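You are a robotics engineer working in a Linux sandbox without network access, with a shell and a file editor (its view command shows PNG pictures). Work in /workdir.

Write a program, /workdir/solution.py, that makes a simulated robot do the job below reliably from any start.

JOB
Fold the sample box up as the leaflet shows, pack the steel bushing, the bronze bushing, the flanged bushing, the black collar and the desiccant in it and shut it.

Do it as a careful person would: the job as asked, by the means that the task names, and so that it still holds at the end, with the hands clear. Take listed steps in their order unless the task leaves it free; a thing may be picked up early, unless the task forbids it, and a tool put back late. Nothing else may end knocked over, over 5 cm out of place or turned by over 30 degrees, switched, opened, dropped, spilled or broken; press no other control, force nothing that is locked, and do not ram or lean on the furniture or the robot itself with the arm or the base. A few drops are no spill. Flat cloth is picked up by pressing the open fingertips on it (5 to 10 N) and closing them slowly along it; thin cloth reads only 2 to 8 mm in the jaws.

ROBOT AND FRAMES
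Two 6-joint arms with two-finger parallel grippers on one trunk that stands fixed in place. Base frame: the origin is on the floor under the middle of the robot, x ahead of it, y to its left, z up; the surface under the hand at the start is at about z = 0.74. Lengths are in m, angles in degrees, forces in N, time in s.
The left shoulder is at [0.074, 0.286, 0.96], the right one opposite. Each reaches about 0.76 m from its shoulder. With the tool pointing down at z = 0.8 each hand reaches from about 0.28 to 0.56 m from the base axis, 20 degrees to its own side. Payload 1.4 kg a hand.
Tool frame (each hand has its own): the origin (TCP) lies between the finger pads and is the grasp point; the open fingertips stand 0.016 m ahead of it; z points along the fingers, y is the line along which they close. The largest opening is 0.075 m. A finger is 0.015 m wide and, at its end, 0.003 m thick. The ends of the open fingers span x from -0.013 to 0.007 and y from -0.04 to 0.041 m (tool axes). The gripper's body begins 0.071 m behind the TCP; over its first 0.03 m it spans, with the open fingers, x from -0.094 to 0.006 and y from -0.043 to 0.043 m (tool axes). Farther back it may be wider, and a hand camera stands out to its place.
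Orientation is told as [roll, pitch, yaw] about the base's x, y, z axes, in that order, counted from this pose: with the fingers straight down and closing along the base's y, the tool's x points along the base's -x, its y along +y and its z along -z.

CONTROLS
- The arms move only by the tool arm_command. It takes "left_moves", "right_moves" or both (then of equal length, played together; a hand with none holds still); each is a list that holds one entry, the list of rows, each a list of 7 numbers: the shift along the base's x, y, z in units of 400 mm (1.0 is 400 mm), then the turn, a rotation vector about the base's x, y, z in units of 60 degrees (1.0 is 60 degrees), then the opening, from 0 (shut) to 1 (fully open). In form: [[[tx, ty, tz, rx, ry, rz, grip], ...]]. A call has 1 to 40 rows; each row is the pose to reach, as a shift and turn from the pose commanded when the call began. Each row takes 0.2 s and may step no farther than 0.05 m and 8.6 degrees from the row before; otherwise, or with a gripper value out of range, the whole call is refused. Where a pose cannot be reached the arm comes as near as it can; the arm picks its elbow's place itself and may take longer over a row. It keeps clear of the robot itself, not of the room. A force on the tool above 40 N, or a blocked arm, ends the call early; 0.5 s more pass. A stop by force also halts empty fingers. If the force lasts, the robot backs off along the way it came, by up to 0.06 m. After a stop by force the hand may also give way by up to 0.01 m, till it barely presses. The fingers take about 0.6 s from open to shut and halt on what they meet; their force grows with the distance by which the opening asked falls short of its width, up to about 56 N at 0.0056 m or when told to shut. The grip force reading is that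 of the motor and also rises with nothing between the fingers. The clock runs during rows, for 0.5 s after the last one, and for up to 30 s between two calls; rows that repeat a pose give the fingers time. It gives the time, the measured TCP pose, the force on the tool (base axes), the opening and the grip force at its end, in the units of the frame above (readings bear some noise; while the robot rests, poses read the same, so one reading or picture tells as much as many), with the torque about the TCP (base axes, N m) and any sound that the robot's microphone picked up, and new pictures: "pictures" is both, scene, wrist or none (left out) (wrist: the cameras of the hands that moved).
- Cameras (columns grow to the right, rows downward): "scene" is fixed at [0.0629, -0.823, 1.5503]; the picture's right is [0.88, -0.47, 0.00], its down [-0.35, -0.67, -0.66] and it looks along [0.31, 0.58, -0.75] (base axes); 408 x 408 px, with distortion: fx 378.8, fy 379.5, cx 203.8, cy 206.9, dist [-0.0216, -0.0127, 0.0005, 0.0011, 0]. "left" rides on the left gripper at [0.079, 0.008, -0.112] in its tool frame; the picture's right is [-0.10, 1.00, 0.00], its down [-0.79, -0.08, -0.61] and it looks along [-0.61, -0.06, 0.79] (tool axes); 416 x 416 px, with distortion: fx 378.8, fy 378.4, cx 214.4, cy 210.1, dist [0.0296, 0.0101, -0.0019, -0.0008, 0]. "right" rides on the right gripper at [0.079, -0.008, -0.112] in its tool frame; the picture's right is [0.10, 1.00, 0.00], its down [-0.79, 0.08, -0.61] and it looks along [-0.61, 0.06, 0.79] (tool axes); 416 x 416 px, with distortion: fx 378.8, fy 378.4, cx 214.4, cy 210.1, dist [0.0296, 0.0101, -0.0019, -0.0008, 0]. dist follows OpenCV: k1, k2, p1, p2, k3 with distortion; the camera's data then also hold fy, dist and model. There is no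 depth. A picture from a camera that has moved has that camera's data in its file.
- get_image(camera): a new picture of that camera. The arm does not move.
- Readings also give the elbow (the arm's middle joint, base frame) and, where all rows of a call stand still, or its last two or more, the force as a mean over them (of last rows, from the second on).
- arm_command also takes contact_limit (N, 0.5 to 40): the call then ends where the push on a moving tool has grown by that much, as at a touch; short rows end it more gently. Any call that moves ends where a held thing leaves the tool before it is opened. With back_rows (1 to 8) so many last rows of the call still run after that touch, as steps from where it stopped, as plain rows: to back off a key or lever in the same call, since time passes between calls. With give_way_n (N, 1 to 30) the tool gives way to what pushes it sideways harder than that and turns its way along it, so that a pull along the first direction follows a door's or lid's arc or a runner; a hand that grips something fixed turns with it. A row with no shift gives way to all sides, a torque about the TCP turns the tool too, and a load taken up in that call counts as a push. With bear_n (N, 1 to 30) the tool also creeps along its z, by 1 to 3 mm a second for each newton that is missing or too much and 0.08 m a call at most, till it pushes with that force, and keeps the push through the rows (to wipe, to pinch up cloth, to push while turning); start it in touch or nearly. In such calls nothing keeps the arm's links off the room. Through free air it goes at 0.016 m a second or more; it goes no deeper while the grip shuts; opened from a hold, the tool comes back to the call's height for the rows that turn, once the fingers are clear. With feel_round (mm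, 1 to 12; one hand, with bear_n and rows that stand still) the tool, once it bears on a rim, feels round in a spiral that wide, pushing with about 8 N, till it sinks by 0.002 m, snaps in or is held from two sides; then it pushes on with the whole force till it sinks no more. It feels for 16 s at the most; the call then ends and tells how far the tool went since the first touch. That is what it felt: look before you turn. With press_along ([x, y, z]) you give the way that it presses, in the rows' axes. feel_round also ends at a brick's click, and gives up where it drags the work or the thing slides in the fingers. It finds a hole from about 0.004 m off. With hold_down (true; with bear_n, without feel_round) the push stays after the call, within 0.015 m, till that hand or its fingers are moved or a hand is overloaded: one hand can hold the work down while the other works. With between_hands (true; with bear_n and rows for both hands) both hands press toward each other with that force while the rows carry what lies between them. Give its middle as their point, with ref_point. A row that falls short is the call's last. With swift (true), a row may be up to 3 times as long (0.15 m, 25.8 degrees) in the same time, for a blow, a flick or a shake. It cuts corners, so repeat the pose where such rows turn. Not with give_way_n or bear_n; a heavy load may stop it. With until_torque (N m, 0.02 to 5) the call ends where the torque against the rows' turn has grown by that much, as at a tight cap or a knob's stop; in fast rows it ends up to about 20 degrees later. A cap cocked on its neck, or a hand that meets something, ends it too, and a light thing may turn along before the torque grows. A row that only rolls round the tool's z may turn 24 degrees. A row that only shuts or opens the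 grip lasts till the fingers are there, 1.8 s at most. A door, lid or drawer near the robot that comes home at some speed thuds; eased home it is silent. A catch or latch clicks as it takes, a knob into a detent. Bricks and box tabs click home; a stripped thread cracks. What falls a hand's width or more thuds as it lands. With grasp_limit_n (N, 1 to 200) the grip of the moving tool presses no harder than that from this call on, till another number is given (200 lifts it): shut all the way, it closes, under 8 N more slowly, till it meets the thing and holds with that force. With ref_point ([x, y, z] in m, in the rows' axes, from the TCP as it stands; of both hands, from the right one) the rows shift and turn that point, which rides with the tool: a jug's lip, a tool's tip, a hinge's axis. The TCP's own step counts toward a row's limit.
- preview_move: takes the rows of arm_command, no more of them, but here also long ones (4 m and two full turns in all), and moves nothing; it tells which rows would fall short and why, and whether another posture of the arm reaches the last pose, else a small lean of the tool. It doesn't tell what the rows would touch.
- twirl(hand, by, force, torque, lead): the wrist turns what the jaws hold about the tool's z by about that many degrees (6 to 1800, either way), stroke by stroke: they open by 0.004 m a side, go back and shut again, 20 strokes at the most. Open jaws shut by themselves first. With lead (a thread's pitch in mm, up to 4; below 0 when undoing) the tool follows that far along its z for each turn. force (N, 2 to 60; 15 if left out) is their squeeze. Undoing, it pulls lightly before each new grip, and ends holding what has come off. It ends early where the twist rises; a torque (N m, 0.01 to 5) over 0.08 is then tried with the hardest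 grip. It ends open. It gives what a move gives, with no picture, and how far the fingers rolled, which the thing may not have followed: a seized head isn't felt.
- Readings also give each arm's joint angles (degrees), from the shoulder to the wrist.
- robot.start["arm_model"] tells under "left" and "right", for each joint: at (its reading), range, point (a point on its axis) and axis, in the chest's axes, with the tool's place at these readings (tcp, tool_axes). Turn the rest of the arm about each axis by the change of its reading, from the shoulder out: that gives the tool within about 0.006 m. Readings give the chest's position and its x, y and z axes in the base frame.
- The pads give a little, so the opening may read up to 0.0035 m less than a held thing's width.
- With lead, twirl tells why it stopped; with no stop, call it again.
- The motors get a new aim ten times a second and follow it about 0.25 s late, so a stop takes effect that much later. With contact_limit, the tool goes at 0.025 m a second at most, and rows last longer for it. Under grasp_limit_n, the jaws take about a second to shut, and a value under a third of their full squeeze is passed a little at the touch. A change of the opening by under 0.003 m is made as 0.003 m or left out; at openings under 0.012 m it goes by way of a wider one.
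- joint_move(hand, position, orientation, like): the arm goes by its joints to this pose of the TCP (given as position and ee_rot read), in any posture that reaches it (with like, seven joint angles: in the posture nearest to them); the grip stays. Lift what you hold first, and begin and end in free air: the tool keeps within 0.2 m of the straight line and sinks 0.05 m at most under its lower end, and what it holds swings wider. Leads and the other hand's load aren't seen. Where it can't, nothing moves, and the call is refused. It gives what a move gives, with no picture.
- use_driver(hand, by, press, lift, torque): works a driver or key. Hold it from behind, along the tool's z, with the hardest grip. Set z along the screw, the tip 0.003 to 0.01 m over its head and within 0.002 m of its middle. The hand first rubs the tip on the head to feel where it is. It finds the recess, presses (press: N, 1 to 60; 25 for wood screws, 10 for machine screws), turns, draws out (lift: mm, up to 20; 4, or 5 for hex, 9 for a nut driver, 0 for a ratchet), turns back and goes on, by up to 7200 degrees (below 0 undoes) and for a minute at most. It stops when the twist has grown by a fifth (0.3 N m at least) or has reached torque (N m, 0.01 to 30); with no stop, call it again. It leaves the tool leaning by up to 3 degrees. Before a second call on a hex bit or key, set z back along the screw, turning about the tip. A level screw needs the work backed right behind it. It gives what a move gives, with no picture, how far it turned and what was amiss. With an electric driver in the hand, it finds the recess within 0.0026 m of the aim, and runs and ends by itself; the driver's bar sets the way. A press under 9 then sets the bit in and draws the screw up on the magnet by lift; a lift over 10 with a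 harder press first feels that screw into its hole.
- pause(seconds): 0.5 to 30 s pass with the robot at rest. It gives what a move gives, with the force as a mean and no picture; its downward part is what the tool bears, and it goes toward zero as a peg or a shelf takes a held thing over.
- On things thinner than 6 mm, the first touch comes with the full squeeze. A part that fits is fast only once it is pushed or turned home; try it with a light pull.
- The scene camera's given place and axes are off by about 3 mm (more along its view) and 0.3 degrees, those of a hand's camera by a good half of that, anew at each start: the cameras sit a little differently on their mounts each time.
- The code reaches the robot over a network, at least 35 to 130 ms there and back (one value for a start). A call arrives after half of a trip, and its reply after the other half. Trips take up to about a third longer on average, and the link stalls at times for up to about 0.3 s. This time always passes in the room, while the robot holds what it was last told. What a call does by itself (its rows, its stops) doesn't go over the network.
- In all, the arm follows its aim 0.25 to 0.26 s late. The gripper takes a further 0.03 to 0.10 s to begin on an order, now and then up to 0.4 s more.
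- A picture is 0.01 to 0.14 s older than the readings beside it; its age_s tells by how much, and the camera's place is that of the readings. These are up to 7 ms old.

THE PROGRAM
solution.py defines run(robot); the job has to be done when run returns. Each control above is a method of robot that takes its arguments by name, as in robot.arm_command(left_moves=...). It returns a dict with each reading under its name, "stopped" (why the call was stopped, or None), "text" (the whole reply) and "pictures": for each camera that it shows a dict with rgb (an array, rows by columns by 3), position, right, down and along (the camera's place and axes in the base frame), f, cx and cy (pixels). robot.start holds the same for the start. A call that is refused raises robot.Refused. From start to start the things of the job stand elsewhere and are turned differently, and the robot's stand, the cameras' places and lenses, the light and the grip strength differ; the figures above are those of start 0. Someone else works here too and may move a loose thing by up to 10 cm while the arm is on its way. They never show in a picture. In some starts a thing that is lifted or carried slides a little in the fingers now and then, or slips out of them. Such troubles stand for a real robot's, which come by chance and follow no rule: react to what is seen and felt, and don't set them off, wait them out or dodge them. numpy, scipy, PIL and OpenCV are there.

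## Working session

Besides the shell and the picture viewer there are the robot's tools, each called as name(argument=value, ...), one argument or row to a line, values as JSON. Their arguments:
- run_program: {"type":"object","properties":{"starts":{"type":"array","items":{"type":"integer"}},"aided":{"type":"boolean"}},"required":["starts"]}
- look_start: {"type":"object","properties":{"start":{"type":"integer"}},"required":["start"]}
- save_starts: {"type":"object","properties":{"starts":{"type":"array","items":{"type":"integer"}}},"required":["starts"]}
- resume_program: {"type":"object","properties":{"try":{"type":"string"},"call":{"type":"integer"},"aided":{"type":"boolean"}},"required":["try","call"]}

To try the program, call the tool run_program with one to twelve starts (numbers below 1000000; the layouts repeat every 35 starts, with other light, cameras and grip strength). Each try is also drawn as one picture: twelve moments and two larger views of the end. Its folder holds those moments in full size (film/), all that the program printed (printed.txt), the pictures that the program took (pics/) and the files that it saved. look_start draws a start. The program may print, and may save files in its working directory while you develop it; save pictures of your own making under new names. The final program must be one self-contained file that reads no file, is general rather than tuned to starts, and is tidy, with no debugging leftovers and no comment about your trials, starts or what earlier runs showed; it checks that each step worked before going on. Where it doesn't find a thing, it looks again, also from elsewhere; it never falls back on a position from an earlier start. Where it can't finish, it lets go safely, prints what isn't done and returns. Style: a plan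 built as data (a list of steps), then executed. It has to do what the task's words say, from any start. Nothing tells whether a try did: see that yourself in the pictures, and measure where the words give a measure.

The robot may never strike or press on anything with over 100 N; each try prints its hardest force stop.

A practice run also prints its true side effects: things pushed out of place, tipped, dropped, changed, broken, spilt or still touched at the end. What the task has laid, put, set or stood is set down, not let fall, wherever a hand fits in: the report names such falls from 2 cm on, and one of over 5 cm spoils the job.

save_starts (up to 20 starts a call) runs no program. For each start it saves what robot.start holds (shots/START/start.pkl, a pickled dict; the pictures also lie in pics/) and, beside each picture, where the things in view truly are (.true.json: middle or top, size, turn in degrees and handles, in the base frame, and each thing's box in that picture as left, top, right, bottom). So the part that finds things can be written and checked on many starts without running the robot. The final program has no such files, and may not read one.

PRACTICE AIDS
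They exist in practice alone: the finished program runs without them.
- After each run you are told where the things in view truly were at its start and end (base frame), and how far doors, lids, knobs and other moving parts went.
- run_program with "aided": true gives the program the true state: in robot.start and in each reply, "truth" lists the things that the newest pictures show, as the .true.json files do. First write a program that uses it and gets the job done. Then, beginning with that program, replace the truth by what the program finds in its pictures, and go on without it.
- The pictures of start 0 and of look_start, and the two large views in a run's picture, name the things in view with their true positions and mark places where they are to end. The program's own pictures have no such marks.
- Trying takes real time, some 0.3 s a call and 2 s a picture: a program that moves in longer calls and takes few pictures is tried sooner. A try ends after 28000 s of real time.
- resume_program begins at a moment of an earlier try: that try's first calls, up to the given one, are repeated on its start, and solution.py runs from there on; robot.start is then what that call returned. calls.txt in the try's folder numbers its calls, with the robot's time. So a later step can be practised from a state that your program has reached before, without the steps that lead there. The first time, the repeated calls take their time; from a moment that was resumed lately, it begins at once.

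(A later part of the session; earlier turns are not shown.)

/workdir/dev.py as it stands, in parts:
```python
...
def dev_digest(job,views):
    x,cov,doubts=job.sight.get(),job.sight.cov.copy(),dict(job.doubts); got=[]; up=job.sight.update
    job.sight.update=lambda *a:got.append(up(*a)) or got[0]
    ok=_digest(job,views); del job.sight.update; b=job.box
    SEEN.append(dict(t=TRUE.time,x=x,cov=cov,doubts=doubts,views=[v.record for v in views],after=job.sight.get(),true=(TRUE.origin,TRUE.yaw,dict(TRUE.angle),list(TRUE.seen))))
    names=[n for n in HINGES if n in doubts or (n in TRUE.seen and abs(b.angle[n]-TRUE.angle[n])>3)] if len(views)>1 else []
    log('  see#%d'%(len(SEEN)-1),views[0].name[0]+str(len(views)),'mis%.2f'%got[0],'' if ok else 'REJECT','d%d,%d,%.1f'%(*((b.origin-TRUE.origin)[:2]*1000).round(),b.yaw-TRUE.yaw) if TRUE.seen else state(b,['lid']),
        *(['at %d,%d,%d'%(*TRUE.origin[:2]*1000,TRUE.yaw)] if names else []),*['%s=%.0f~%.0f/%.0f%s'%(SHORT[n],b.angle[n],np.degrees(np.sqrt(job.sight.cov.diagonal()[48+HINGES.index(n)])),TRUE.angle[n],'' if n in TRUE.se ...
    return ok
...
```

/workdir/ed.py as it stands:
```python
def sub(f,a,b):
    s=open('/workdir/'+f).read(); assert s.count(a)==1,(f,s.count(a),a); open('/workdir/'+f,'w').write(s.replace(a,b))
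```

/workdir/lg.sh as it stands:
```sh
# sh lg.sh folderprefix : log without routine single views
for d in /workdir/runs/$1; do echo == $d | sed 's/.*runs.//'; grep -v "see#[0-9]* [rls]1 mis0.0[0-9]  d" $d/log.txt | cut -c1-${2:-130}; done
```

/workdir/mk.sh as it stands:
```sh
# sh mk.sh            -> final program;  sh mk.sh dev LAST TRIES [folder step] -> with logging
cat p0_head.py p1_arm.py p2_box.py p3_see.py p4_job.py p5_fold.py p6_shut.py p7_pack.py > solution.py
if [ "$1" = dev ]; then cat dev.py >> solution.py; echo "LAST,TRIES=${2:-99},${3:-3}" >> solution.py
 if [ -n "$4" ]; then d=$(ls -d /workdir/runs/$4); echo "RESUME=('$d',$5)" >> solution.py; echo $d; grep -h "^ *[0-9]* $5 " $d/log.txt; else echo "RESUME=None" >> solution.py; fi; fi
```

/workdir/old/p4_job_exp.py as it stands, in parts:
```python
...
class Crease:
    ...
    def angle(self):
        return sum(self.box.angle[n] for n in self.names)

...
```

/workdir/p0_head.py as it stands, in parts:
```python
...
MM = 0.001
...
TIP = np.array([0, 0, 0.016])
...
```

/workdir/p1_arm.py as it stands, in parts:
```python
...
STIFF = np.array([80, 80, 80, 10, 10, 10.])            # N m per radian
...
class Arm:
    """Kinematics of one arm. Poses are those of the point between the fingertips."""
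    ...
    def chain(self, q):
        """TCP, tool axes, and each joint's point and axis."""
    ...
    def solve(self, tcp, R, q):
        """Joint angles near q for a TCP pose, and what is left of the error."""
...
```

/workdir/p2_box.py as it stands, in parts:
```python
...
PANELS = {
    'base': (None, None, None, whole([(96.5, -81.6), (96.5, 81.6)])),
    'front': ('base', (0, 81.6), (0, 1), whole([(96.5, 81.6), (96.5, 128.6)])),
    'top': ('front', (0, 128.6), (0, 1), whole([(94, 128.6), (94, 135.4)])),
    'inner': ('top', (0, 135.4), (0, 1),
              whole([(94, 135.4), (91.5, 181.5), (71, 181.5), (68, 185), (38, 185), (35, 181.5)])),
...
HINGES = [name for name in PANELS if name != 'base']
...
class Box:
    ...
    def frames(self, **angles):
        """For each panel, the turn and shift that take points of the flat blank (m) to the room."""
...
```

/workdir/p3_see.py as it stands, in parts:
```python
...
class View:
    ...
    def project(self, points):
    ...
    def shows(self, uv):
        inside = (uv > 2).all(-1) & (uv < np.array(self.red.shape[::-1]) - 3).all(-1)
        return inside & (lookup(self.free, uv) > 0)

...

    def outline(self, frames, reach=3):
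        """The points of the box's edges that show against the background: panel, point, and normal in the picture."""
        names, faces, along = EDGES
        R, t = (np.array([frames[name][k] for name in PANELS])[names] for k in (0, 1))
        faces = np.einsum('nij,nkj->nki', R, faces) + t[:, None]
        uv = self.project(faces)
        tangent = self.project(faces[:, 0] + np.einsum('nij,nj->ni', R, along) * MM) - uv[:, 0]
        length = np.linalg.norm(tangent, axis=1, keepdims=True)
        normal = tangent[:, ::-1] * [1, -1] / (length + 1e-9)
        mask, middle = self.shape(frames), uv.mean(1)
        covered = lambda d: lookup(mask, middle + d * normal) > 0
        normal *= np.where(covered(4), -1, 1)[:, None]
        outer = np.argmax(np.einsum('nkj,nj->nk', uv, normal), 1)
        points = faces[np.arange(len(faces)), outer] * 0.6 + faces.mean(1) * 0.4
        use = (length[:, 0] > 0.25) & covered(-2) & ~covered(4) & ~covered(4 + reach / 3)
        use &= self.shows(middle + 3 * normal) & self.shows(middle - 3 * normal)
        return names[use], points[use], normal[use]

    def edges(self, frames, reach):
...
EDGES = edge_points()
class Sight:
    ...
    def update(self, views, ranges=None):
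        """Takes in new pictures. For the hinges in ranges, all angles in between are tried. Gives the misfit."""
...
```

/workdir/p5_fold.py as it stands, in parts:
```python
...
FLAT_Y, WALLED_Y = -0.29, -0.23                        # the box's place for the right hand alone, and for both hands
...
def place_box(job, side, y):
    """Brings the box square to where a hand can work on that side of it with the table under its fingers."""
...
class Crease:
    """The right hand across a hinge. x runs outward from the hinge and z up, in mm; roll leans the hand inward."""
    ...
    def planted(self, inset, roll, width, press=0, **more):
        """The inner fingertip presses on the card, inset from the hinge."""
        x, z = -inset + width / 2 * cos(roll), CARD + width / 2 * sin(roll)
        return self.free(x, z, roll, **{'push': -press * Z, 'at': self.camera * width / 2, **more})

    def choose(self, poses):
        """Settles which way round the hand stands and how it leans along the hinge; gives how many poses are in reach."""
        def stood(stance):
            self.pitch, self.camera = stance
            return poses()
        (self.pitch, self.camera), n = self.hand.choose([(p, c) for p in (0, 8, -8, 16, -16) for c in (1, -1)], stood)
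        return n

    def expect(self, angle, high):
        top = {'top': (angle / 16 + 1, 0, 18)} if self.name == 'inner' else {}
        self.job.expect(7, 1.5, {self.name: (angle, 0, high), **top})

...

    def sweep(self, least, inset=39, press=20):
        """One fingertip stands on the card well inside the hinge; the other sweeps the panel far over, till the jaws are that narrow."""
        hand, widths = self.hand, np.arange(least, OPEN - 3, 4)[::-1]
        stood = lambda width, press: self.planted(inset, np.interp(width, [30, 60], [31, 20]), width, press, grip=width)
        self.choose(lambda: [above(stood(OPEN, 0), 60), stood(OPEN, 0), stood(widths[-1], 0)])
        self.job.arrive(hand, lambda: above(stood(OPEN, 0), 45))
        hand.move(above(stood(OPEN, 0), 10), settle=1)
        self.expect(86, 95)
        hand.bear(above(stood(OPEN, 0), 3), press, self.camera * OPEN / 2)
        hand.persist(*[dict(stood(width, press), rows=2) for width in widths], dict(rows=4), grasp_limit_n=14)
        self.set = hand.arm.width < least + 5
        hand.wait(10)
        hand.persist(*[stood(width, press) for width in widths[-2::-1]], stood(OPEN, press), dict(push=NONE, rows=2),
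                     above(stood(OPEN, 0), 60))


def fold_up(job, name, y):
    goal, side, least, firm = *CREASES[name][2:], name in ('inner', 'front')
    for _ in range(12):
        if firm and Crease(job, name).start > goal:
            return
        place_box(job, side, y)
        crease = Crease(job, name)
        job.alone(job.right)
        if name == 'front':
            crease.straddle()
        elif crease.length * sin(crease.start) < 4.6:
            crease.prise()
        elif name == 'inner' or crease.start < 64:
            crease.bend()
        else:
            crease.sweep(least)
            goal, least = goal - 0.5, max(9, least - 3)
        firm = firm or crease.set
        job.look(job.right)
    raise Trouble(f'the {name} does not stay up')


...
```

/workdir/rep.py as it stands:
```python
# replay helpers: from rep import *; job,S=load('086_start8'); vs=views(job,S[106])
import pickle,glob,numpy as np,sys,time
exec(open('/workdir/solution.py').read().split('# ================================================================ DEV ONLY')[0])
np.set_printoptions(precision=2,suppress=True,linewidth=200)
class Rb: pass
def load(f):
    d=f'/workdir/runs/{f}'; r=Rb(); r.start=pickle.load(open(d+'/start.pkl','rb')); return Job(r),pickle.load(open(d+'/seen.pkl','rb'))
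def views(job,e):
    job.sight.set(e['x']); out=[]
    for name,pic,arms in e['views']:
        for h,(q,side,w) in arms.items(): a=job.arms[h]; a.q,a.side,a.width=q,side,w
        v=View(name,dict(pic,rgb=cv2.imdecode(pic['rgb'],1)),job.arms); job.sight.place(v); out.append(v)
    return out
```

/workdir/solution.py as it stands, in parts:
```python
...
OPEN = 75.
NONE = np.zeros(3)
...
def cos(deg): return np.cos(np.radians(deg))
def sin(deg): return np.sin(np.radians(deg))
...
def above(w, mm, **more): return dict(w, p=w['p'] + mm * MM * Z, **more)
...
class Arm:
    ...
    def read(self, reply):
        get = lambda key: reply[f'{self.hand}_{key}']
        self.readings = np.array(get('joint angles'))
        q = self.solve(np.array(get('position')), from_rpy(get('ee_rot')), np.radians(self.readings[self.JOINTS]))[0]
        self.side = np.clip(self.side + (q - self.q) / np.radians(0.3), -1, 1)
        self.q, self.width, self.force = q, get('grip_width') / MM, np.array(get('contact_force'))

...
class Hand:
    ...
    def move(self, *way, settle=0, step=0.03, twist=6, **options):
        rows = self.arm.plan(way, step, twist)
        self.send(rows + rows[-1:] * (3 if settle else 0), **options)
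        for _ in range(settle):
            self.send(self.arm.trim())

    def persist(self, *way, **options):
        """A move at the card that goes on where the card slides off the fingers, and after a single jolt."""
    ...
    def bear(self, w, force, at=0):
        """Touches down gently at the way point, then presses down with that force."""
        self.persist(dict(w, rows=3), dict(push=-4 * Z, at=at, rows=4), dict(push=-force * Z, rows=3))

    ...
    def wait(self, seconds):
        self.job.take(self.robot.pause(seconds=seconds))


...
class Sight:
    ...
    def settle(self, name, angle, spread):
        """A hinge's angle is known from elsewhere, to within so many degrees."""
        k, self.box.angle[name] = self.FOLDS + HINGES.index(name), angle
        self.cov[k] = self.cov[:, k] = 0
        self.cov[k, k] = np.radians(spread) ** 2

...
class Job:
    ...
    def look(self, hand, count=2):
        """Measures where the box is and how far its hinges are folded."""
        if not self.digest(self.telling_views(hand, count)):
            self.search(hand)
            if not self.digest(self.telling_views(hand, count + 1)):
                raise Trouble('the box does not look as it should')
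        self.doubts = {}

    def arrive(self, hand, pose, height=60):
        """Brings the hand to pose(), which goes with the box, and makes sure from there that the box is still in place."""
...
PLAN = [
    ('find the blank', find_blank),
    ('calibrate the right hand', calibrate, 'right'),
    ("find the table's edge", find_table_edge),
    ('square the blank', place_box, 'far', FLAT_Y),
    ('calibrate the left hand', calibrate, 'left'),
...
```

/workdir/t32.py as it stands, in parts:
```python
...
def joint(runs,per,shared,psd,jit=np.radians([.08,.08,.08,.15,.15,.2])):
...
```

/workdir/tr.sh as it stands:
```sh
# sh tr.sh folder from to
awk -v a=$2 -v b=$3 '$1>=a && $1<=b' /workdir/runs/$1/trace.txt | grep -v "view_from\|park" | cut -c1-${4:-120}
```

```bash
cd /workdir && cat > t39.py <<'EOF'
# replay all multi-view fits of runs and summarise the errors: python3 t39.py runs...
from rep import *
from multiprocessing import Pool
def one(a):
    d,k=a; job,S=CACHE[d]; e=S[k]; vs=views(job,e); job.sight.cov=e['cov'].copy(); m=job.sight.update(vs,e['doubts']); b=job.box
    sd=np.degrees(np.sqrt(job.sight.cov.diagonal()[48:]))
    return d,k,m,(b.origin-e['true'][0])[:2]*1000,{n:(b.angle[n],e['true'][2][n],sd[HINGES.index(n)]) for n in e['doubts'] if n in e['true'][3]}
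CACHE={d:load(d) for d in sys.argv[1:]}
jobs=[(d,k) for d in CACHE for k,e in enumerate(CACHE[d][1]) if 'cov' in e and e['doubts'] and len(e['views'])>1]
with Pool(4) as p: R=p.map(one,jobs)
E={}
for d,k,m,dx,a in R:
    bad={n:'%.0f~%.0f/%.0f'%(v[0],v[2],v[1]) for n,v in a.items() if abs(v[0]-v[1])>5 and 'ear' not in n}
    if bad or np.abs(dx).max()>5.5: print(d[4:],k,'%.2f'%m,dx.round(0),bad)
    for n,v in a.items(): E.setdefault(n.split()[-1],[]).append(v[0]-v[1])
print(len(R),'xy rms',np.sqrt(np.mean([r[3]**2 for r in R],0)),{n:round(float(np.sqrt(np.mean(np.square(v)))),1) for n,v in E.items()})
EOF
nproc; sh mk.sh; time python3 t39.py 091_start4 091_start43 091_start19 091_start0 091_start33 091_start3
```

```text
2
start4 24 0.01 [ 9. -1.] {'far side': '87~1/76'}
start4 26 0.02 [10. -2.] {'far side': '85~0/76'}
start4 40 0.01 [-2. -6.] {}
start4 42 0.01 [ 1. -2.] {'far side': '82~2/76'}
start4 56 0.02 [0. 0.] {'top': '4~4/-1'}
start4 67 0.02 [0. 1.] {'top': '15~3/2', 'inner': '74~2/86'}
start4 70 0.02 [1. 1.] {'far side': '82~2/76'}
start4 72 0.02 [0. 1.] {'top': '15~3/2', 'inner': '75~3/86'}
start4 75 0.03 [1. 0.] {'far side': '82~2/76'}
start43 26 0.01 [ 8. -1.] {'far side': '86~1/76'}
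start43 28 0.01 [ 9. -2.] {'far side': '85~0/76'}
start43 58 0.02 [-1. -2.] {'inner': '64~4/49', 'top': '6~4/21'}
start43 60 0.02 [-1. -1.] {'inner': '66~3/49'}
start43 64 0.02 [-0. -1.] {'inner': '68~2/49'}
start43 71 0.03 [ 0. 13.] {'front': '67~2/53', 'top': '-0~3/25', 'inner': '73~2/50'}
start43 76 0.03 [-0. 12.] {'front': '65~2/53', 'top': '1~3/25', 'inner': '72~3/50'}
start19 26 0.01 [6. 2.] {'far side': '85~1/77'}
start19 28 0.01 [ 7. -2.] {'far side': '85~0/77'}
start19 48 0.02 [-1.  1.] {'inner': '12~4/5', 'top': '-0~4/6'}
start19 56 0.01 [-1.  1.] {'inner': '78~3/73'}
start0 30 0.01 [ 8. -1.] {'far side': '88~1/76'}
start0 32 0.01 [ 8. -3.] {'far side': '85~0/76'}
start0 62 0.02 [-1. -2.] {'inner': '88~4/82'}
start0 69 0.04 [-0. -1.] {'top': '15~2/5', 'inner': '75~2/82'}
start0 72 0.04 [-1. -1.] {'far side': '82~2/76'}
start0 74 0.03 [-1. -1.] {'top': '15~3/5', 'inner': '75~2/82'}
start33 26 0.01 [4. 1.] {'far side': '87~1/80'}
start33 28 0.01 [3. 0.] {'far side': '85~1/80'}
start33 69 0.05 [-1.  2.] {'top': '14~2/6', 'inner': '76~2/82'}
start33 74 0.05 [-1.  2.] {'top': '14~2/7'}
start3 19 0.01 [7. 3.] {'far side': '86~1/77'}
start3 21 0.01 [8. 0.] {'far side': '91~2/77'}
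start3 33 0.01 [-2. -1.] {'far side': '82~2/77'}
start3 49 0.02 [-0. -1.] {'inner': '67~4/52', 'top': '7~4/24'}
start3 51 0.02 [-1. -1.] {'inner': '72~3/52'}
start3 53 0.03 [-1. -1.] {'inner': '72~3/48'}
start3 60 0.02 [-0. -0.] {'top': '12~3/31', 'inner': '73~2/52'}
start3 65 0.02 [-1. -0.] {'top': '12~3/31', 'inner': '74~3/52'}
169 xy rms [2.46 2.21] {'side': 3.7, 'ear': 2.9, 'inner': 10.3, 'top': 10.2, 'front': 3.0}
real	0m43.425s
user	1m22.747s
sys	0m1.117s
```

```bash
cd /workdir && python3 - <<'EOF'
from ed import sub
sub('p3_see.py','''    def outline(self, frames, reach=3):
        """The points of the box's edges that show against the background: panel, point, and normal in the picture."""
        names, faces, along = EDGES
        R, t = (np.array([frames[name][k] for name in PANELS])[names] for k in (0, 1))
        faces = np.einsum('nij,nkj->nki', R, faces) + t[:, None]
        uv = self.project(faces)
        tangent = self.project(faces[:, 0] + np.einsum('nij,nj->ni', R, along) * MM) - uv[:, 0]
''','''    def outline(self, frames, reach=3):
        """The points of the box's edges that show against the background: panel, point, and normal in the picture.
        Where another edge runs close behind one, as on a wall seen edge-on, neither is given."""
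        names, faces, along = EDGES
        R, t = (np.array([frames[name][k] for name in PANELS])[names] for k in (0, 1))
        faces, along = np.einsum('nij,nkj->nki', R, faces) + t[:, None], np.einsum('nij,nj->ni', R, along)
        uv = self.project(faces)
        tangent = self.project(faces[:, 0] + along * MM) - uv[:, 0]
''')
sub('p3_see.py','''        use &= self.shows(middle + 3 * normal) & self.shows(middle - 3 * normal)
        return names[use], points[use], normal[use]
''','''        use = np.flatnonzero(use & self.shows(middle + 3 * normal) & self.shows(middle - 3 * normal))
        across, beside = (d @ middle.T - np.sum(d * middle[use], 1, keepdims=True) for d in (normal[use], normal[use, ::-1] * [1, -1]))
        i, j = np.nonzero((np.abs(across) < min(3 + reach, 14)) & (np.abs(beside) < 6) & (np.abs(normal[use] @ normal.T) > 0.9))
        depth = np.linalg.norm(np.cross(points[j] - points[use[i]], along[use[i]]), axis=1)
        use = np.delete(use, i[depth > 0.025])
        return names[use], points[use], normal[use]
''')
EOF
sh mk.sh; time python3 t39.py 091_start4 091_start43 091_start19 091_start0 091_start33 091_start3
```

```text
start4 26 0.02 [ 9. -2.] {'far side': '90~2/76'}
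start4 40 0.03 [-9. -8.] {}
start4 42 0.01 [ 1. -2.] {'far side': '82~2/76'}
start4 56 0.02 [0. 0.] {'top': '4~4/-1'}
start4 67 0.02 [0. 1.] {'top': '15~3/2', 'inner': '74~3/86'}
start4 70 0.02 [1. 1.] {'far side': '82~2/76'}
start4 72 0.02 [0. 1.] {'top': '15~3/2', 'inner': '75~2/86'}
start4 75 0.03 [1. 0.] {'far side': '82~2/76'}
start43 28 0.01 [ 9. -2.] {'far side': '89~4/76'}
start43 30 0.01 [ 1. -2.] {'far side': '82~2/76'}
start43 46 0.01 [-1. -2.] {'far side': '81~2/76'}
start43 58 0.02 [-1. -2.] {'inner': '64~4/49', 'top': '6~4/21'}
start43 60 0.02 [-1. -1.] {'inner': '66~3/49'}
start43 64 0.02 [-0. -2.] {'inner': '68~2/49'}
start43 71 0.02 [-0. -1.] {'top': '-1~5/25', 'inner': '75~4/50'}
start43 76 0.01 [ 0. -1.] {'top': '0~5/25', 'inner': '75~4/50'}
start19 28 0.01 [ 7. -1.] {'far side': '91~3/77'}
start19 48 0.02 [-1.  0.] {'inner': '13~4/5', 'top': '-0~4/6'}
start19 50 0.02 [-1.  1.] {'inner': '44~5/37'}
start0 32 0.01 [ 7. -3.] {'far side': '89~3/76'}
start0 48 0.02 [-3. -3.] {'far side': '81~2/76'}
start0 62 0.02 [-1. -1.] {'inner': '88~4/82'}
start0 69 0.03 [-0. -1.] {'top': '15~3/5', 'inner': '75~3/82'}
start0 72 0.04 [-1. -1.] {'far side': '82~2/76'}
start0 74 0.03 [-1. -1.] {'top': '15~3/5', 'inner': '75~3/82'}
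start33 69 0.05 [-1.  2.] {'top': '15~2/6', 'inner': '76~2/82'}
start33 74 0.05 [-1.  2.] {'top': '14~3/7'}
start3 21 0.01 [ 8. -0.] {'far side': '92~3/77'}
start3 33 0.01 [-2. -1.] {'far side': '82~2/77'}
start3 49 0.02 [-0. -1.] {'inner': '67~4/52', 'top': '7~4/24'}
start3 51 0.02 [-1. -1.] {'inner': '72~3/52'}
start3 53 0.03 [-1. -1.] {'inner': '73~3/48'}
start3 60 0.02 [-0.  0.] {'top': '21~5/31', 'inner': '77~4/52'}
start3 65 0.02 [-1. -0.] {'top': '11~3/31', 'inner': '74~3/52'}
169 xy rms [2.1  1.75] {'side': 3.7, 'ear': 3.1, 'inner': 10.8, 'top': 9.9, 'front': 1.4}
real	0m38.452s
user	1m14.127s
sys	0m1.614s
```

```bash
cd /workdir && python3 - <<'EOF'
from ed import sub
s=open('p5_fold.py').read()
a=s.index('    def sweep(self, least'); b=s.index('def fold_up(')
s=s[:a]+'''    def sweep(self, angle, press=24):
        """One fingertip stands on the card well inside the hinge; the other sweeps the panel far over, to that angle."""
        hand, inset = self.hand, min(1.25 * self.length, 66 - self.length * cos(self.start))
        least = inset * sin(angle) / sin(angle - 30)
        widths = np.arange(least, OPEN - 3, 4)[::-1]
        stood = lambda width, press: self.planted(inset, np.interp(width - inset, [-6, 17], [30, 6]), width, press, grip=width)
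        self.choose(lambda: [above(stood(OPEN, 0), 60), stood(OPEN, 0), stood(inset - 6, 0), stood(least, 0)])
        self.job.arrive(hand, lambda: above(stood(OPEN, 0), 56))
        hand.move(above(stood(OPEN, 0), 10), settle=1)
        self.expect(85, 95)
        hand.bear(above(stood(OPEN, 0), 3), press, self.camera * OPEN / 2)
        hand.persist(*[dict(stood(width, press), rows=3) for width in widths], dict(rows=4), grasp_limit_n=14)
        self.set = hand.arm.width < least + 5
        hand.wait(15)
        hand.persist(*[dict(stood(width, press), rows=2) for width in widths[-2::-1]], stood(OPEN, press), dict(push=NONE, rows=2),
                     above(stood(OPEN, 0), 60))


'''+s[b:]
open('p5_fold.py','w').write(s)
EOF
sh mk.sh dev 8 1 091_start0 8
cat >> solution.py <<'EOF'
def exp(job):
    job.sight.settle('far side',77,3); job.look(job.right)
    for name in ('near side','far side'):
        place_box(job,'far',FLAT_Y)
        c=Crease(job,name); hand=job.right; p=hand.persist
        def slow(*way,**o):
            if o:
                for w in way: p(w,**o)
            else: p(*way)
        hand.persist=slow
        c.sweep(156); del hand.persist
        job.look(job.right)
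PLAN[8]=('exp',exp)
EOF
```

```text
/workdir/runs/091_start0
 800 8 fold in the near back ear call 316 
```

resume_program(
  try="091_start0",
  call=316,
  aided=true,
)

```text
start 0: the program ran to its end; ended at 945 s after 59 calls; force stops 0; side effects: none; picture: runs/092_start0/film.png
truly, at the start (base frame, m): sample box middle [0.381, -0.292, 0.741], turned 169.0 degrees; steel bushing middle [0.461, 0.037, 0.75], turned -98.0 degrees; sample box inside top [0.381, -0.293, 0.743], turned 169.0 degrees; bronze bushing middle [0.49, -0.059, 0.75], turned 61.0 degrees; flanged bushing middle [0.338, 0.009, 0.75], turned -151.0 degrees; black collar middle [0.26, 0.018, 0.748], turned 171.0 degrees; desiccant middle [0.666, -0.082, 0.75], turned -46.0 degrees; sample box back wall middle [0.361, -0.395, 0.741], turned to -0.0 degrees (shut 90.0, open 0.0); sample box front wall middle [0.402, -0.189, 0.741], turned to -0.0 degrees (shut 90.0, open 0.0); sample box right side middle [0.264, -0.268, 0.741], turned to 0.0 degrees (shut 90.0, open 0.0); sample box left side middle [0.499, -0.315, 0.741], turned to 0.0 degrees (shut 90.0, open 0.0); sample box wall top middle [0.407, -0.162, 0.741], turned to -0.0 degrees (shut 90.0, open 0.0); sample box right back ear middle [0.243, -0.371, 0.741], turned to 0.0 degrees (shut 90.0, open 0.0); sample box left back ear middle [0.478, -0.418, 0.741], turned to 0.0 degrees (shut 90.0, open 0.0); sample box right front ear middle [0.285, -0.163, 0.741], turned to -0.0 degrees (shut 90.0, open 0.0); sample box inner wall middle [0.412, -0.136, 0.741], turned to 0.0 degrees (shut 90.0, open 0.0)
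truly, at the end (base frame, m): sample box middle [0.373, -0.291, 0.741], turned -178.0 degrees; steel bushing middle [0.461, 0.037, 0.75], turned -98.0 degrees; sample box inside top [0.373, -0.292, 0.743], turned -178.0 degrees; bronze bushing middle [0.321, 0.162, 0.75], turned 73.0 degrees; flanged bushing middle [0.338, 0.009, 0.75], turned -151.0 degrees; black collar middle [0.26, 0.018, 0.748], turned 171.0 degrees; desiccant middle [0.666, -0.082, 0.75], turned -46.0 degrees; sample box front wall middle [0.369, -0.185, 0.742], turned to 0.2 degrees (shut 90.0, open 0.0); sample box left front ear middle [0.469, -0.179, 0.765], turned to -1.1 degrees (shut 90.0, open 0.0); sample box wall top middle [0.368, -0.158, 0.742], turned to -0.1 degrees (shut 90.0, open 0.0); sample box left side middle [0.473, -0.287, 0.765], turned to 80.9 degrees (shut 90.0, open 0.0); sample box inner wall middle [0.367, -0.132, 0.742], turned to -0.1 degrees (shut 90.0, open 0.0); sample box right front ear middle [0.269, -0.187, 0.765], turned to -0.6 degrees (shut 90.0, open 0.0); sample box right side middle [0.274, -0.294, 0.765], turned to 83.5 degrees (shut 90.0, open 0.0); sample box back wall middle [0.377, -0.396, 0.742], turned to 0.1 degrees (shut 90.0, open 0.0); sample box left back ear middle [0.478, -0.391, 0.765], turned to -1.1 degrees (shut 90.0, open 0.0)
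truly, parts that move: sample box back wall turns from 90 (shut) to 0 (open) degrees: -0 at the start, -0.7 to 0.3 on the way, 0.1 at the end; sample box front wall turns from 90 (shut) to 0 (open) degrees: -0 at the start, -0 to 0.7 on the way, 0.2 at the end; sample box right side turns from 90 (shut) to 0 (open) degrees: 0 at the start, 0 to 140.7 on the way, 83.5 at the end; sample box left side turns from 90 (shut) to 0 (open) degrees: 0 at the start, 0 to 136 on the way, 80.9 at the end; sample box wall top turns from 90 (shut) to 0 (open) degrees: -0 at the start, -0.1 to -0 on the way, -0.1 at the end; sample box right back ear turns from 90 (shut) to 0 (open) degrees: 0 at the start, -12.9 to 0.4 on the way, -0.6 at the end; sample box left back ear turns from 90 (shut) to 0 (open) degrees: 0 at the start, -3.1 to 1.4 on the way, -1.1 at the end; sample box right front ear turns from 90 (shut) to 0 (open) degrees: -0 at the start, -13 to 0.3 on the way, -0.6 at the end
t944 cpu3 |373 -291 2.1 0| ns=84 fs=81
```

```bash
cd /workdir && cat runs/092_start0/log.txt; sh tr.sh 092_start0 316 400 130
```

```text
 802 8 exp call 317 
 815   see#0 r2 mis0.02  d-1,-3,-0.3
 820   see#1 r1 mis0.01  d-2,-3,-0.5
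 878   see#2 r2 mis0.01  d-2,-4,-0.4 at 387,-289,0 ns=85~2/84
 885   see#3 r1 mis0.01  d-1,-4,-0.3
 943   see#4 r2 mis0.00  d0,-4,-0.4 at 372,-290,2 fs=82~2/81
 944 9 end call 375
323 820 r arrive:927/travel:297 [-70   1  82] w74.9 g0 [ 3  0 -1] |388 -289 1.0 0| ns=81 fs=76
324 821 r arrive:927/travel:297 [-74   3  79] w74.9 g0 [-2  1  2] |388 -289 1.0 0| ns=81 fs=76
326 822 r sweep:1223/arrive:933 [-75   3  81] w74.9 g0 [ 4  0 -1] |388 -289 1.0 0| ns=81 fs=76
327 823 r exp:1783/sweep:1224 [-74   2  33] w74.9 g0 [0 0 2] |388 -289 1.0 0| ns=81 fs=76
328 824 r exp:1783/sweep:1224 [-74   2  37] w74.9 g0 [ 0  0 -3] |388 -289 1.0 0| ns=81 fs=76
329 827 r bear:266/slow:1781 [-80   1  22] w74.9 g0 [ 0  0 25] |388 -289 1.0 0| ns=81 fs=76
330 828 r sweep:1227/slow:1780 [-72   1  26] w71.1 g0 [-1 -2 25] |388 -289 0.8 0| ns=81 fs=76
331 830 r sweep:1227/slow:1780 [-67   1  28] w65.4 g0 [-3 -1 24] |388 -289 0.8 0| ns=89 fs=76
332 831 r sweep:1227/slow:1780 [-63   1  29] w61.6 g0 [-4 -1 26] |388 -289 0.8 0| ns=97 fs=76
333 832 r sweep:1227/slow:1780 [-59   1  30] w57.8 g0 [-3 -2 24] |388 -290 1.0 0| ns=104 fs=76
334 833 r sweep:1227/slow:1780 [-55   1  30] w54.0 g0 [-2 -1 26] |388 -290 1.0 0| ns=110 fs=76
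335 834 r sweep:1227/slow:1780 [-53   1  29] w48.6 g0 [-3 -1 26] |388 -290 1.0 0| ns=117 fs=76
336 836 r sweep:1227/slow:1780 [-51   1  28] w44.8 g0 [-3  0 26] |388 -290 1.0 0| ns=122 fs=76
337 837 r sweep:1227/slow:1780 [-50   1  27] w41.0 g0 [-3 -2 24] |388 -290 1.0 0| ns=128 fs=76
338 838 r sweep:1227/slow:1780 [-49   1  26] w37.6 g0 [-4 -1 25] |388 -290 1.0 0| ns=134 fs=76
339 839 r sweep:1227/slow:1780 [-48   1  25] w35.3 g2 [-3 -2 24] |388 -290 1.0 0| ns=138 nfe=-6 nbe=-6 fs=76
340 841 r sweep:1227/slow:1780 [-50   1  24] w30.8 g5 [-4 -1 25] |388 -290 1.0 0| ns=141 nfe=-13 nbe=-13 fs=76
341 842 r sweep:1227/slow:1780 [-49   1  24] w30.8 g4 [-3 -1 24] |388 -290 1.0 0| ns=141 nfe=-13 nbe=-13 fs=76
343 863 r sweep:1230/slow:1781 [-61  -1  86] w74.9 g0 [-2  1 -2] |388 -289 1.0 0| ns=84 fs=76
349 885 r arrive:927/travel:297 [76 -1 74] w74.9 g0 [-5 -1  1] |388 -289 1.0 0| ns=84 fs=76
350 886 r arrive:927/travel:297 [76  4 76] w74.9 g0 [ 0  0 -3] |388 -289 1.0 0| ns=84 fs=76
352 887 r sweep:1223/arrive:933 [74  3 76] w74.9 g0 [-3  0  0] |388 -289 1.0 0| ns=84 fs=76
353 888 r exp:1783/sweep:1224 [73  2 28] w74.9 g0 [0 0 2] |384 -290 1.3 0| ns=84 fs=76
354 890 r exp:1783/sweep:1224 [73  1 29] w74.9 g0 [ 0  1 -2] |384 -290 1.3 0| ns=84 fs=76
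355 892 r bear:266/slow:1781 [72  2 17] w74.9 g0 [ 2  0 24] |384 -290 1.3 0| ns=84 fs=76
356 893 r sweep:1227/slow:1780 [67  4 20] w68.4 g0 [ 3 -1 20] |385 -290 1.1 0| ns=84 fs=83
357 895 r sweep:1227/slow:1780 [62  3 21] w65.0 g0 [ 4 -2 20] |385 -290 1.1 0| ns=84 fs=90
358 896 r sweep:1227/slow:1780 [59  3 22] w61.6 g0 [ 3  0 18] |385 -290 1.1 0| ns=84 fs=97
359 898 r sweep:1227/slow:1780 [55  3 23] w54.7 g0 [ 3 -1 15] |385 -290 1.3 0| ns=84 fs=108
360 899 r sweep:1227/slow:1780 [52  2 23] w51.3 g0 [ 4 -1 13] |385 -290 1.3 0| ns=84 fs=114
361 900 r sweep:1227/slow:1780 [49  2 23] w47.9 g0 [ 5 -1 10] |385 -290 1.1 0| ns=84 fs=118
362 901 r sweep:1227/slow:1780 [49  2 23] w44.8 g0 [ 4 -2 10] |385 -290 1.1 0| ns=84 fs=122
363 903 r sweep:1227/slow:1780 [47  2 21] w38.8 g0 [ 3 -1  8] |382 -290 1.3 0| ns=84 fs=129
364 904 r sweep:1227/slow:1780 [45  3 21] w35.7 g0 [ 4 -1  9] |380 -290 1.6 0| ns=84 fs=132
365 906 r sweep:1227/slow:1780 [44  3 20] w33.1 g2 [ 5 -1 10] |379 -290 1.8 0| ns=84 fs=135
366 907 r sweep:1227/slow:1780 [42  3 19] w28.9 g3 [ 2 -2  9] |374 -291 2.1 0| ns=84 fs=136 ffe=-3 fbe=-2
367 908 r sweep:1227/slow:1780 [42  3 19] w28.5 g3 [3 0 9] |374 -291 2.1 0| ns=84 fs=136 ffe=-3 fbe=-3
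369 930 r sweep:1230/slow:1781 [82  2 83] w74.5 g0 [-1  0 -1] |373 -291 2.1 0| ns=84 fs=81
```

```bash
cd /workdir && cat > t40.py <<'EOF'
from rep import *
d=sys.argv[1]; r=Rb(); r.start=pickle.load(open(f'runs/{d}/start.pkl','rb')); h=sys.argv[4] if len(sys.argv)>4 else 'right'; arm=Arm(r.start,h)
for n,st,a in pickle.load(open(f'runs/{d}/joint.pkl','rb')):
    if int(sys.argv[2])<=n<=int(sys.argv[3]):
        a=a[h]; p,R,P,A=arm.chain(a['q']); tau=(a['aim']-a['q'])*STIFF; J=np.vstack([np.cross(A,p+R@TIP-P).T,A.T]); W=np.linalg.solve(J.T,tau)
        print(n,'lead',np.degrees(a['aim']-a['q']).round(1),'%.0f'%(1000*np.linalg.norm(arm.chain(a['aim'])[0]-p)),'err',np.degrees(a['q']-a['wanted']).round(1),'F',W[:3].round(0),'push',a['push'].round(0),'tip',a['tip'].round(0),'goal',None if a['goal'] is None else a['goal'].round(0))
EOF
python3 t40.py 092_start0 329 341 | cut -c1-200; python3 t40.py 092_start0 355 367 | cut -c1-200
```

```text
329 lead [ 0.2  5.2  2.3 -0.2  6.   0.8] 48 err [-0.2  0.7  1.2 -0.9  0.7 -0.2] F [  4.   0. -27.] push [ -0.  -0. -24.] tip [-83.  -1.   5.] goal [-75.  -0.  11.]
330 lead [ 0.7  5.1  2.1 -3.9  6.   2.3] 39 err [-0.3  0.8 -0.4  1.1  0.5 -0.3] F [  4.   3. -26.] push [ -0.  -0. -24.] tip [-76.  -2.   9.] goal [-72.   0.  11.]
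331 lead [ 0.7  5.3  1.5 -6.   5.8  2.6] 39 err [-0.2  0.6 -0.1  0.4  0.4 -0. ] F [  8.   2. -26.] push [ -0.  -0. -24.] tip [-72.  -2.  11.] goal [-69.  -0.  12.]
332 lead [ 0.7  5.2  1.3 -8.8  5.5  2.9] 44 err [-0.3  0.7 -0.1  0.4  0.3 -0. ] F [  7.   2. -26.] push [ -0.  -0. -24.] tip [-69.  -2.  12.] goal [-66.   0.  14.]
333 lead [  0.8   5.2   1.1 -11.4   5.2   3.4] 52 err [-0.3  0.7 -0.2  0.4  0.2 -0. ] F [  6.   3. -26.] push [ -0.  -0. -24.] tip [-66.  -2.  13.] goal [-64.  -0.  15.]
334 lead [  0.7   5.1   1.  -14.    4.9   3.7] 63 err [-0.2  0.8 -0.3  0.4  0.3  0. ] F [  6.   2. -25.] push [ -0.  -0. -24.] tip [-63.  -2.  14.] goal [-61.  -0.  16.]
335 lead [  0.7   5.3   0.6 -14.3   4.8   3.6] 65 err [-0.2  0.6 -0.  -0.   0.3  0.2] F [  9.   2. -26.] push [ -0.  -0. -24.] tip [-61.  -2.  13.] goal [-59.   0.  15.]
336 lead [  0.6   5.1   0.9 -14.9   4.5   3.4] 66 err [-0.1  0.8 -0.3  0.4  0.4  0.4] F [  6.   2. -25.] push [ -0.  -0. -24.] tip [-59.  -2.  12.] goal [-57.  -0.  14.]
337 lead [  0.6   5.    1.  -15.4   4.4   3.3] 67 err [-0.1  0.9 -0.4  0.6  0.5  0.5] F [  4.   2. -25.] push [ -0.  -0. -24.] tip [-58.  -2.  11.] goal [-56.   0.  13.]
338 lead [  0.5   5.4   0.5 -15.3   4.4   3.2] 69 err [-0.1  0.5  0.1  0.3  0.5  0.6] F [ 10.   1. -26.] push [ -0.  -0. -24.] tip [-57.  -2.  10.] goal [-54.   0.  12.]
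339 lead [  0.6   5.4   0.2 -15.6   4.3   3.2] 70 err [-0.1  0.5  0.3  0.3  0.5  0.6] F [ 12.   1. -27.] push [ -0.  -0. -24.] tip [-57.  -2.   9.] goal [-52.  -0.  11.]
340 lead [  0.6   4.8   0.7 -16.8   4.2   3.2] 73 err [-0.2  1.1 -0.2  1.3  0.7  0.6] F [  5.   2. -25.] push [ -0.  -0. -24.] tip [-58.  -2.   8.] goal [-50.   0.  10.]
341 lead [  0.6   4.8   0.7 -16.8   4.3   3.2] 73 err [-0.1  1.1 -0.2  1.4  0.7  0.6] F [  5.   2. -25.] push [ -0.  -0. -24.] tip [-58.  -2.   8.] goal [-50.   0.  10.]
355 lead [-0.2  6.7  3.2 -2.5 -5.7  0.4] 69 err [-0.   0.6  0.7 -0.6 -0.5 -0.4] F [  2.  -1. -27.] push [ -0.  -0. -24.] tip [74.  1.  4.] goal [78.  0. 10.]
356 lead [ 0.2  4.7  3.1  1.  -4.6  2.1] 65 err [ 0.2 -0.   0.9 -0.6 -0.6 -0.2] F [ -4.   1. -20.] push [ -0.  -0. -24.] tip [70.  2.  6.] goal [74. -0.  9.]
357 lead [ 0.5  4.5  3.8  2.7 -4.4  2.4] 74 err [-0.   0.2  0.5  0.4 -0.9 -0.1] F [ -8.   2. -19.] push [ -0.  -0. -24.] tip [65.  1.  7.] goal [72.  0. 11.]
358 lead [ 0.5  3.8  3.7  4.3 -3.7  2.5] 76 err [-0.1  0.2  0.2  0.8 -1.   0. ] F [-10.   2. -16.] push [ -0.  -0. -24.] tip [63.  1.  8.] goal [69. -0. 13.]
359 lead [ 0.5  3.4  3.1  6.4 -3.4  2.4] 76 err [-0.   0.   0.7  0.2 -0.8  0.2] F [ -6.   2. -14.] push [ -0.  -0. -24.] tip [60.  1. 10.] goal [66. -0. 14.]
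360 lead [ 0.4  2.8  3.2  7.1 -3.2  2.5] 77 err [ 0.   0.2  0.3  0.6 -0.6  0.3] F [ -8.   1. -11.] push [ -0.  -0. -24.] tip [58.  1. 10.] goal [64. -0. 15.]
361 lead [ 0.6  2.7  2.9  8.  -2.7  2.5] 77 err [-0.1  0.1  0.5  0.4 -1.   0.3] F [ -7.   2. -10.] push [ -0.  -0. -24.] tip [56.  1. 10.] goal [62. -0. 15.]
362 lead [ 0.6  2.7  2.9  8.5 -2.6  2.5] 78 err [-0.2  0.1  0.5 -0.  -1.   0.3] F [ -7.   3. -10.] push [ -0.  -0. -24.] tip [55.  1. 10.] goal [60. -0. 14.]
363 lead [ 0.6  2.7  2.9  8.5 -2.5  2.3] 79 err [-0.2  0.1  0.5  0.1 -1.1  0.5] F [ -6.   3. -10.] push [ -0.  -0. -24.] tip [53.  1.  9.] goal [58. -0. 13.]
364 lead [ 0.6  3.   2.8  8.8 -2.5  2.4] 80 err [-0.2  0.1  0.5 -0.1 -1.1  0.4] F [ -5.   3. -11.] push [ -0.  -0. -24.] tip [52.  1.  8.] goal [56. -0. 12.]
365 lead [ 0.6  3.   2.6  9.2 -2.5  2.3] 81 err [-0.2  0.1  0.7 -0.4 -1.1  0.5] F [ -4.   3. -11.] push [ -0.  -0. -24.] tip [50.  1.  7.] goal [55.  0. 11.]
366 lead [ 0.6  2.9  2.6  9.5 -2.6  2.3] 82 err [-0.1  0.1  0.7 -0.7 -1.1  0.5] F [ -4.   3. -11.] push [ -0.  -0. -24.] tip [49.  2.  6.] goal [53.  0. 10.]
367 lead [ 0.6  2.9  2.6  9.5 -2.5  2.3] 81 err [-0.1  0.1  0.7 -0.7 -1.1  0.5] F [ -4.   3. -10.] push [ -0.  -0. -24.] tip [49.  2.  6.] goal [53.  0. 10.]
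```

```bash
cd /workdir && for d in 090_start2 090_start34 090_start7 090_start43; do echo == $d; awk '/15 fold up/,/18 raise/' runs/$d/log.txt | grep -v "see#[0-9]* [rls]1" | sed 's/see#[0-9]* //; s/mis0.0[0-9]  //' | cut -c1-70; done
```

```text
== 090_start2
1491 15 fold up the near wing call 558 
1541   r2 d2,-6,0.6 at 384,-224,0 nw=12~3/15?
1599   r2 d0,-5,0.3 at 384,-226,1 nw=47~1/49?
1618   cut ['fold_up', 'bend', 'persist'] stopped in row 11 (right han
1655   r2 d2,-5,-0.3 at 377,-229,2 nw=92~17/83
1706   r2 d2,-9,-0.4 at 376,-230,1 nw=86~1/83
1707 16 fold up the flap call 629 
1730   r2 d2,-3,-0.2 at 389,-221,0 top=84~2/88 fs=90~1/90
1777   r2 d1,-6,0.1 at 390,-222,0 top=85~2/88 fl=16~2/19? fbe=84~1/81
1818   r2 d0,-6,0.1 at 388,-216,0 top=85~2/88 fl=43~1/49? fbe=84~1/81
1863   r2 d0,-7,0.6 at 385,-213,0 top=85~2/88 fl=76~1/75? fbe=84~1/81
1906   r2 d0,-7,0.5 at 385,-214,0 top=85~2/88 fl=84~1/83? fbe=84~2/81
1907 17 fold up the far wing call 709 
1947   r2 d4,-3,-0.8 at 383,-214,0 fbe=85~2/81 fw=4~1/6
1997   r2 d5,-3,-0.6 at 382,-212,0 fbe=85~2/81 fw=6~1/7
2033   r2 d2,-3,-0.2 at 379,-210,-1 top=84~2/88 fbe=85~2/81 fw=9~1/9?
2056   r2 d3,-4,0.4 at 388,-228,0 top=84~2/88 fs=90~1/89 fbe=85~1/81
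2118   r2 d6,-3,-0.9 at 384,-229,0 fbe=85~1/81 fw=30~2/32
2130   cut ['fold_up', 'bend', 'persist'] stopped in row 11 (right han
2166   r2 d3,-5,0.2 at 391,-231,-2 top=84~2/88 fw=76~2/76?
2218   r2 d3,-8,0.1 at 390,-230,-2 top=84~2/88 fbe=85~2/81 fw=78~1/79?
2269   r2 d3,-6,-0.1 at 390,-229,-1 top=84~2/88 fw=81~1/81?
2320   r2 d3,-7,-0.4 at 391,-228,-1 fbe=84~2/81 fw=82~1/82
2321 18 raise the back wall call 856 
== 090_start34
1311 15 fold up the near wing call 512 
1362   r2 d-9,-10,-0.4 at 392,-222,2 top=85~2/89 nw=14~2/16
1426   r2 d-9,-9,-0.4 at 392,-221,3 top=84~2/89 nw=47~2/48
1478   r2 d-9,-9,-0.6 at 387,-223,4 nw=85~1/84
1523   r2 d-12,-9,-0.7 at 386,-224,4 top=83~2/89 nw=85~1/84
1524 16 fold up the flap call 580 
1550   r2 d-7,-7,-1.0 at 397,-222,0 top=83~2/89 fs=90~1/89
1597   r2 d-9,-9,-0.6 at 397,-219,0 top=83~2/89 fl=12~2/15?
1654   r2 d-9,-10,-0.6 at 396,-213,1 top=83~2/89 fl=44~1/49?
1690   heard thud
1701   r2 d-9,-10,-0.4 at 391,-190,1 top=83~2/89 fl=84~1/84?
1702 17 fold up the far wing call 645 
1731   r2 d-9,-7,-0.6 at 397,-223,0 top=83~2/89 fs=90~1/89
1769   r2 d-7,-8,-1.1 at 395,-223,0 fw=4~1/3
1807   r2 d-8,-8,-0.9 at 394,-223,0 top=83~2/89 fw=7~2/6?
1848   r2 d-8,-9,-0.9 at 379,-218,-2 fw=6~1/6
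1873   r2 d-7,-7,-1.1 at 396,-223,1 top=83~2/89 fs=90~1/89
1930   r2 d-6,-7,-1.0 at 389,-223,2 fw=16~2/15
1970   r2 d-6,-7,-1.4 at 388,-225,1 fw=49~2/49
2013   r2 d-6,-9,-0.6 at 374,-224,0 top=83~2/89 fw=88~1/86?
2015 18 raise the back wall call 771 
== 090_start7
1564 15 fold up the near wing call 637 
1595   r2 d8,2,0.6 at 439,-232,0 top=87~3/92 in=92~3/88 fs=90~1/90
1646   r2 d6,-2,0.2 at 439,-232,0 nw=14~1/16
1710   r2 d6,-3,0.2 at 442,-232,1 nw=48~1/49
1710   reach (16, -1) 17 18
1754   r2 d7,-1,0.0 at 433,-235,1 nw=81~1/78
1799   r2 d3,-2,0.8 at 432,-236,1 top=83~2/91 in=92~3/88 nw=84~2/83?
1801 16 fold up the flap call 719 
1857   r2 d6,-3,0.4 at 431,-234,1 top=83~2/91 in=92~3/88 fl=14~1/15?
1909   r2 d5,-2,0.3 at 432,-229,1 top=83~2/91 in=93~3/88 fl=42~1/49?
1958   r2 d6,-4,0.5 at 427,-227,2 fl=78~1/76
2000   r2 d3,-3,0.9 at 427,-228,2 top=83~2/91 in=93~3/88 fl=83~1/82?
2002 17 fold up the far wing call 786 
2029   r2 d7,-1,0.6 at 383,-225,0 top=83~2/91 in=93~3/88 fs=90~1/90
2065   r2 d8,0,-0.2 at 382,-225,0 fw=2~1/3
2112   r2 d7,0,-0.2 at 382,-224,0 top=83~2/91 in=93~3/88 fw=7~1/7?
2164   r2 d9,-1,-0.3 at 376,-224,0 fw=13~1/13
2218   r2 d6,1,0.0 at 372,-223,-1 top=83~2/91 in=93~3/88 fw=45~3/48?
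2266   r2 d8,-2,0.3 at 372,-226,-1 top=83~2/91 in=93~3/88 fw=78~1/79?
2312   r2 d9,-4,-0.2 at 370,-224,-1 top=82~2/91 fw=79~1/79
2355   r2 d8,-2,-0.0 at 369,-222,-2 top=82~2/91 in=93~3/88 fw=80~1/79?
2404   r2 d7,-2,0.3 at 367,-219,-3 top=82~2/91 in=93~3/88 fw=79~1/79?
2433   r2 d7,0,0.3 at 385,-229,0 top=82~2/91 in=93~3/88 fs=90~1/90
2481   r2 d8,-3,0.1 at 384,-226,0 top=82~2/91 fw=79~1/79
2524   r2 d7,-3,0.2 at 383,-225,-1 top=82~2/90 in=93~3/89 fw=79~1/79?
2568   r2 d7,-2,0.7 at 380,-222,-2 top=82~2/90 in=93~3/89 fw=79~1/79?
2619   r2 d8,-5,-0.2 at 378,-219,-2 top=82~2/90 fw=79~1/79
2619   TROUBLE the far wing does not stay up
2647   r3 d6,0,0.2 at 378,-219,-2 top=81~2/90 in=93~3/89
2695   r2 d7,-2,0.1 at 376,-217,-2 top=81~2/90 fw=80~1/79
2740   r2 d7,-2,0.3 at 375,-214,-3 top=81~2/90 fw=80~1/79
2785   r2 d7,-2,0.3 at 373,-212,-4 top=81~2/90 fw=80~1/79
2831   r2 d7,-2,0.2 at 371,-209,-4 top=80~2/90 fw=80~1/79
2853   r2 d7,-1,0.4 at 387,-232,0 top=80~2/90 in=94~4/89 fs=89~1/90
2899   r2 d7,-3,0.1 at 385,-229,0 top=80~2/90 fw=79~1/79
2943   r2 d7,-2,0.0 at 384,-227,-1 top=80~2/90 in=94~4/89 fw=80~1/79?
2994   r2 d7,-5,-0.2 at 382,-225,-1 top=80~2/90 fw=79~1/79
3037   r2 d7,-2,0.2 at 381,-223,-2 top=80~2/90 in=94~4/89 fw=80~1/79?
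3080   r2 d7,-4,-0.2 at 380,-220,-2 fr=86~1/89 top=80~2/90 in=94~4/89 
3131   r2 d7,-2,0.0 at 377,-218,-3 top=80~2/90 fw=80~1/79
3177   r2 d7,-2,0.3 at 375,-215,-4 top=80~2/90 fw=80~1/79
3220   r2 d6,-2,0.5 at 374,-213,-4 fr=86~1/89 top=79~2/90 in=94~4/89 f
3220   TROUBLE the far wing does not stay up
3250   r3 d6,-1,0.4 at 374,-213,-4 top=79~2/90 in=94~4/89
3298   r2 d7,-2,0.3 at 372,-211,-5 top=79~2/90 fw=79~1/79
3322   r2 d7,0,-0.1 at 385,-232,0 top=79~2/90 in=95~4/89 fs=89~1/90
3373   r2 d7,-3,0.1 at 384,-230,0 top=79~2/90 fw=79~1/79
3419   r2 d7,-3,0.1 at 383,-228,-1 top=79~2/90 fw=79~1/79
3464   r2 d7,-5,0.0 at 381,-225,-1 top=79~2/90 ffe=86~3/90 fw=79~1/79
3508   r2 d6,-3,-0.2 at 380,-223,-2 top=79~2/90 in=95~4/90 ffe=86~2/90
3556   r2 d6,-3,0.3 at 379,-221,-2 top=78~2/90 in=95~4/90 ffe=86~1/90 
3607   r2 d5,-3,0.4 at 376,-219,-3 top=78~2/90 in=95~4/90 ffe=86~1/90 
3658   r2 d6,-3,0.4 at 374,-217,-4 top=78~2/89 in=95~4/90 ffe=86~1/90 
3707   r2 d6,-3,0.6 at 372,-214,-4 top=78~2/89 in=95~4/90 ffe=86~1/90 
3758   r2 d6,-2,0.1 at 370,-211,-5 top=78~2/89 ffe=86~1/90 fw=79~1/79
3783   r2 d6,0,-0.2 at 384,-234,0 top=78~2/89 in=95~4/90 fs=89~1/90 ff
3832   r2 d6,-2,0.1 at 382,-231,0 top=78~2/89 in=95~4/90 ffe=86~1/90 f
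3883   r2 d5,-3,0.0 at 382,-229,-1 top=77~2/89 in=95~4/90 ffe=86~1/90 
3883   TROUBLE the far wing does not stay up
== 090_start43
2330 15 fold up the near wing call 859 
2360   r2 d10,-9,-0.3 at 432,-220,0 fs=90~1/89
2410   r2 d9,-14,-1.1 at 432,-220,1 nw=16~1/18
2471   r2 d9,-14,-1.2 at 435,-221,2 nw=48~1/49
2471   reach (16, -1) 17 18
2516   r2 d9,-12,-1.3 at 427,-223,2 nw=82~1/78
2563   r2 d7,-11,-0.6 at 426,-224,1 top=83~2/88 nw=83~1/83?
2564 16 fold up the flap call 942 
2618   r2 d8,-11,-0.8 at 426,-224,1 top=83~2/88 fl=12~2/16?
2666   r2 d7,-11,-0.8 at 426,-221,2 top=83~2/88 fl=42~1/50?
2712   r2 d6,-12,-0.3 at 427,-221,2 top=83~2/88 fl=74~1/74?
2759   r2 d8,-13,-0.6 at 427,-222,2 top=83~2/87 fl=81~1/81?
2761 17 fold up the far wing call 1009 
2785   r2 d9,-10,-0.3 at 381,-217,0 top=83~2/87 fs=90~1/89
2826   r2 d10,-10,-1.4 at 381,-217,0 fw=6~2/6
2865   r2 d10,-10,-1.4 at 380,-217,0 fw=8~2/8
2921   r2 d10,-10,-1.1 at 380,-215,-1 fw=7~1/7
2979   r2 d10,-9,-1.1 at 373,-215,-2 top=83~2/87 fw=23~2/23?
3023   r2 d9,-10,-0.8 at 386,-219,-1 top=83~2/87 fw=83~1/82?
3072   r2 d9,-11,-0.8 at 385,-217,-2 top=83~2/87 fw=83~1/82?
3074 18 raise the back wall call 1121 
```

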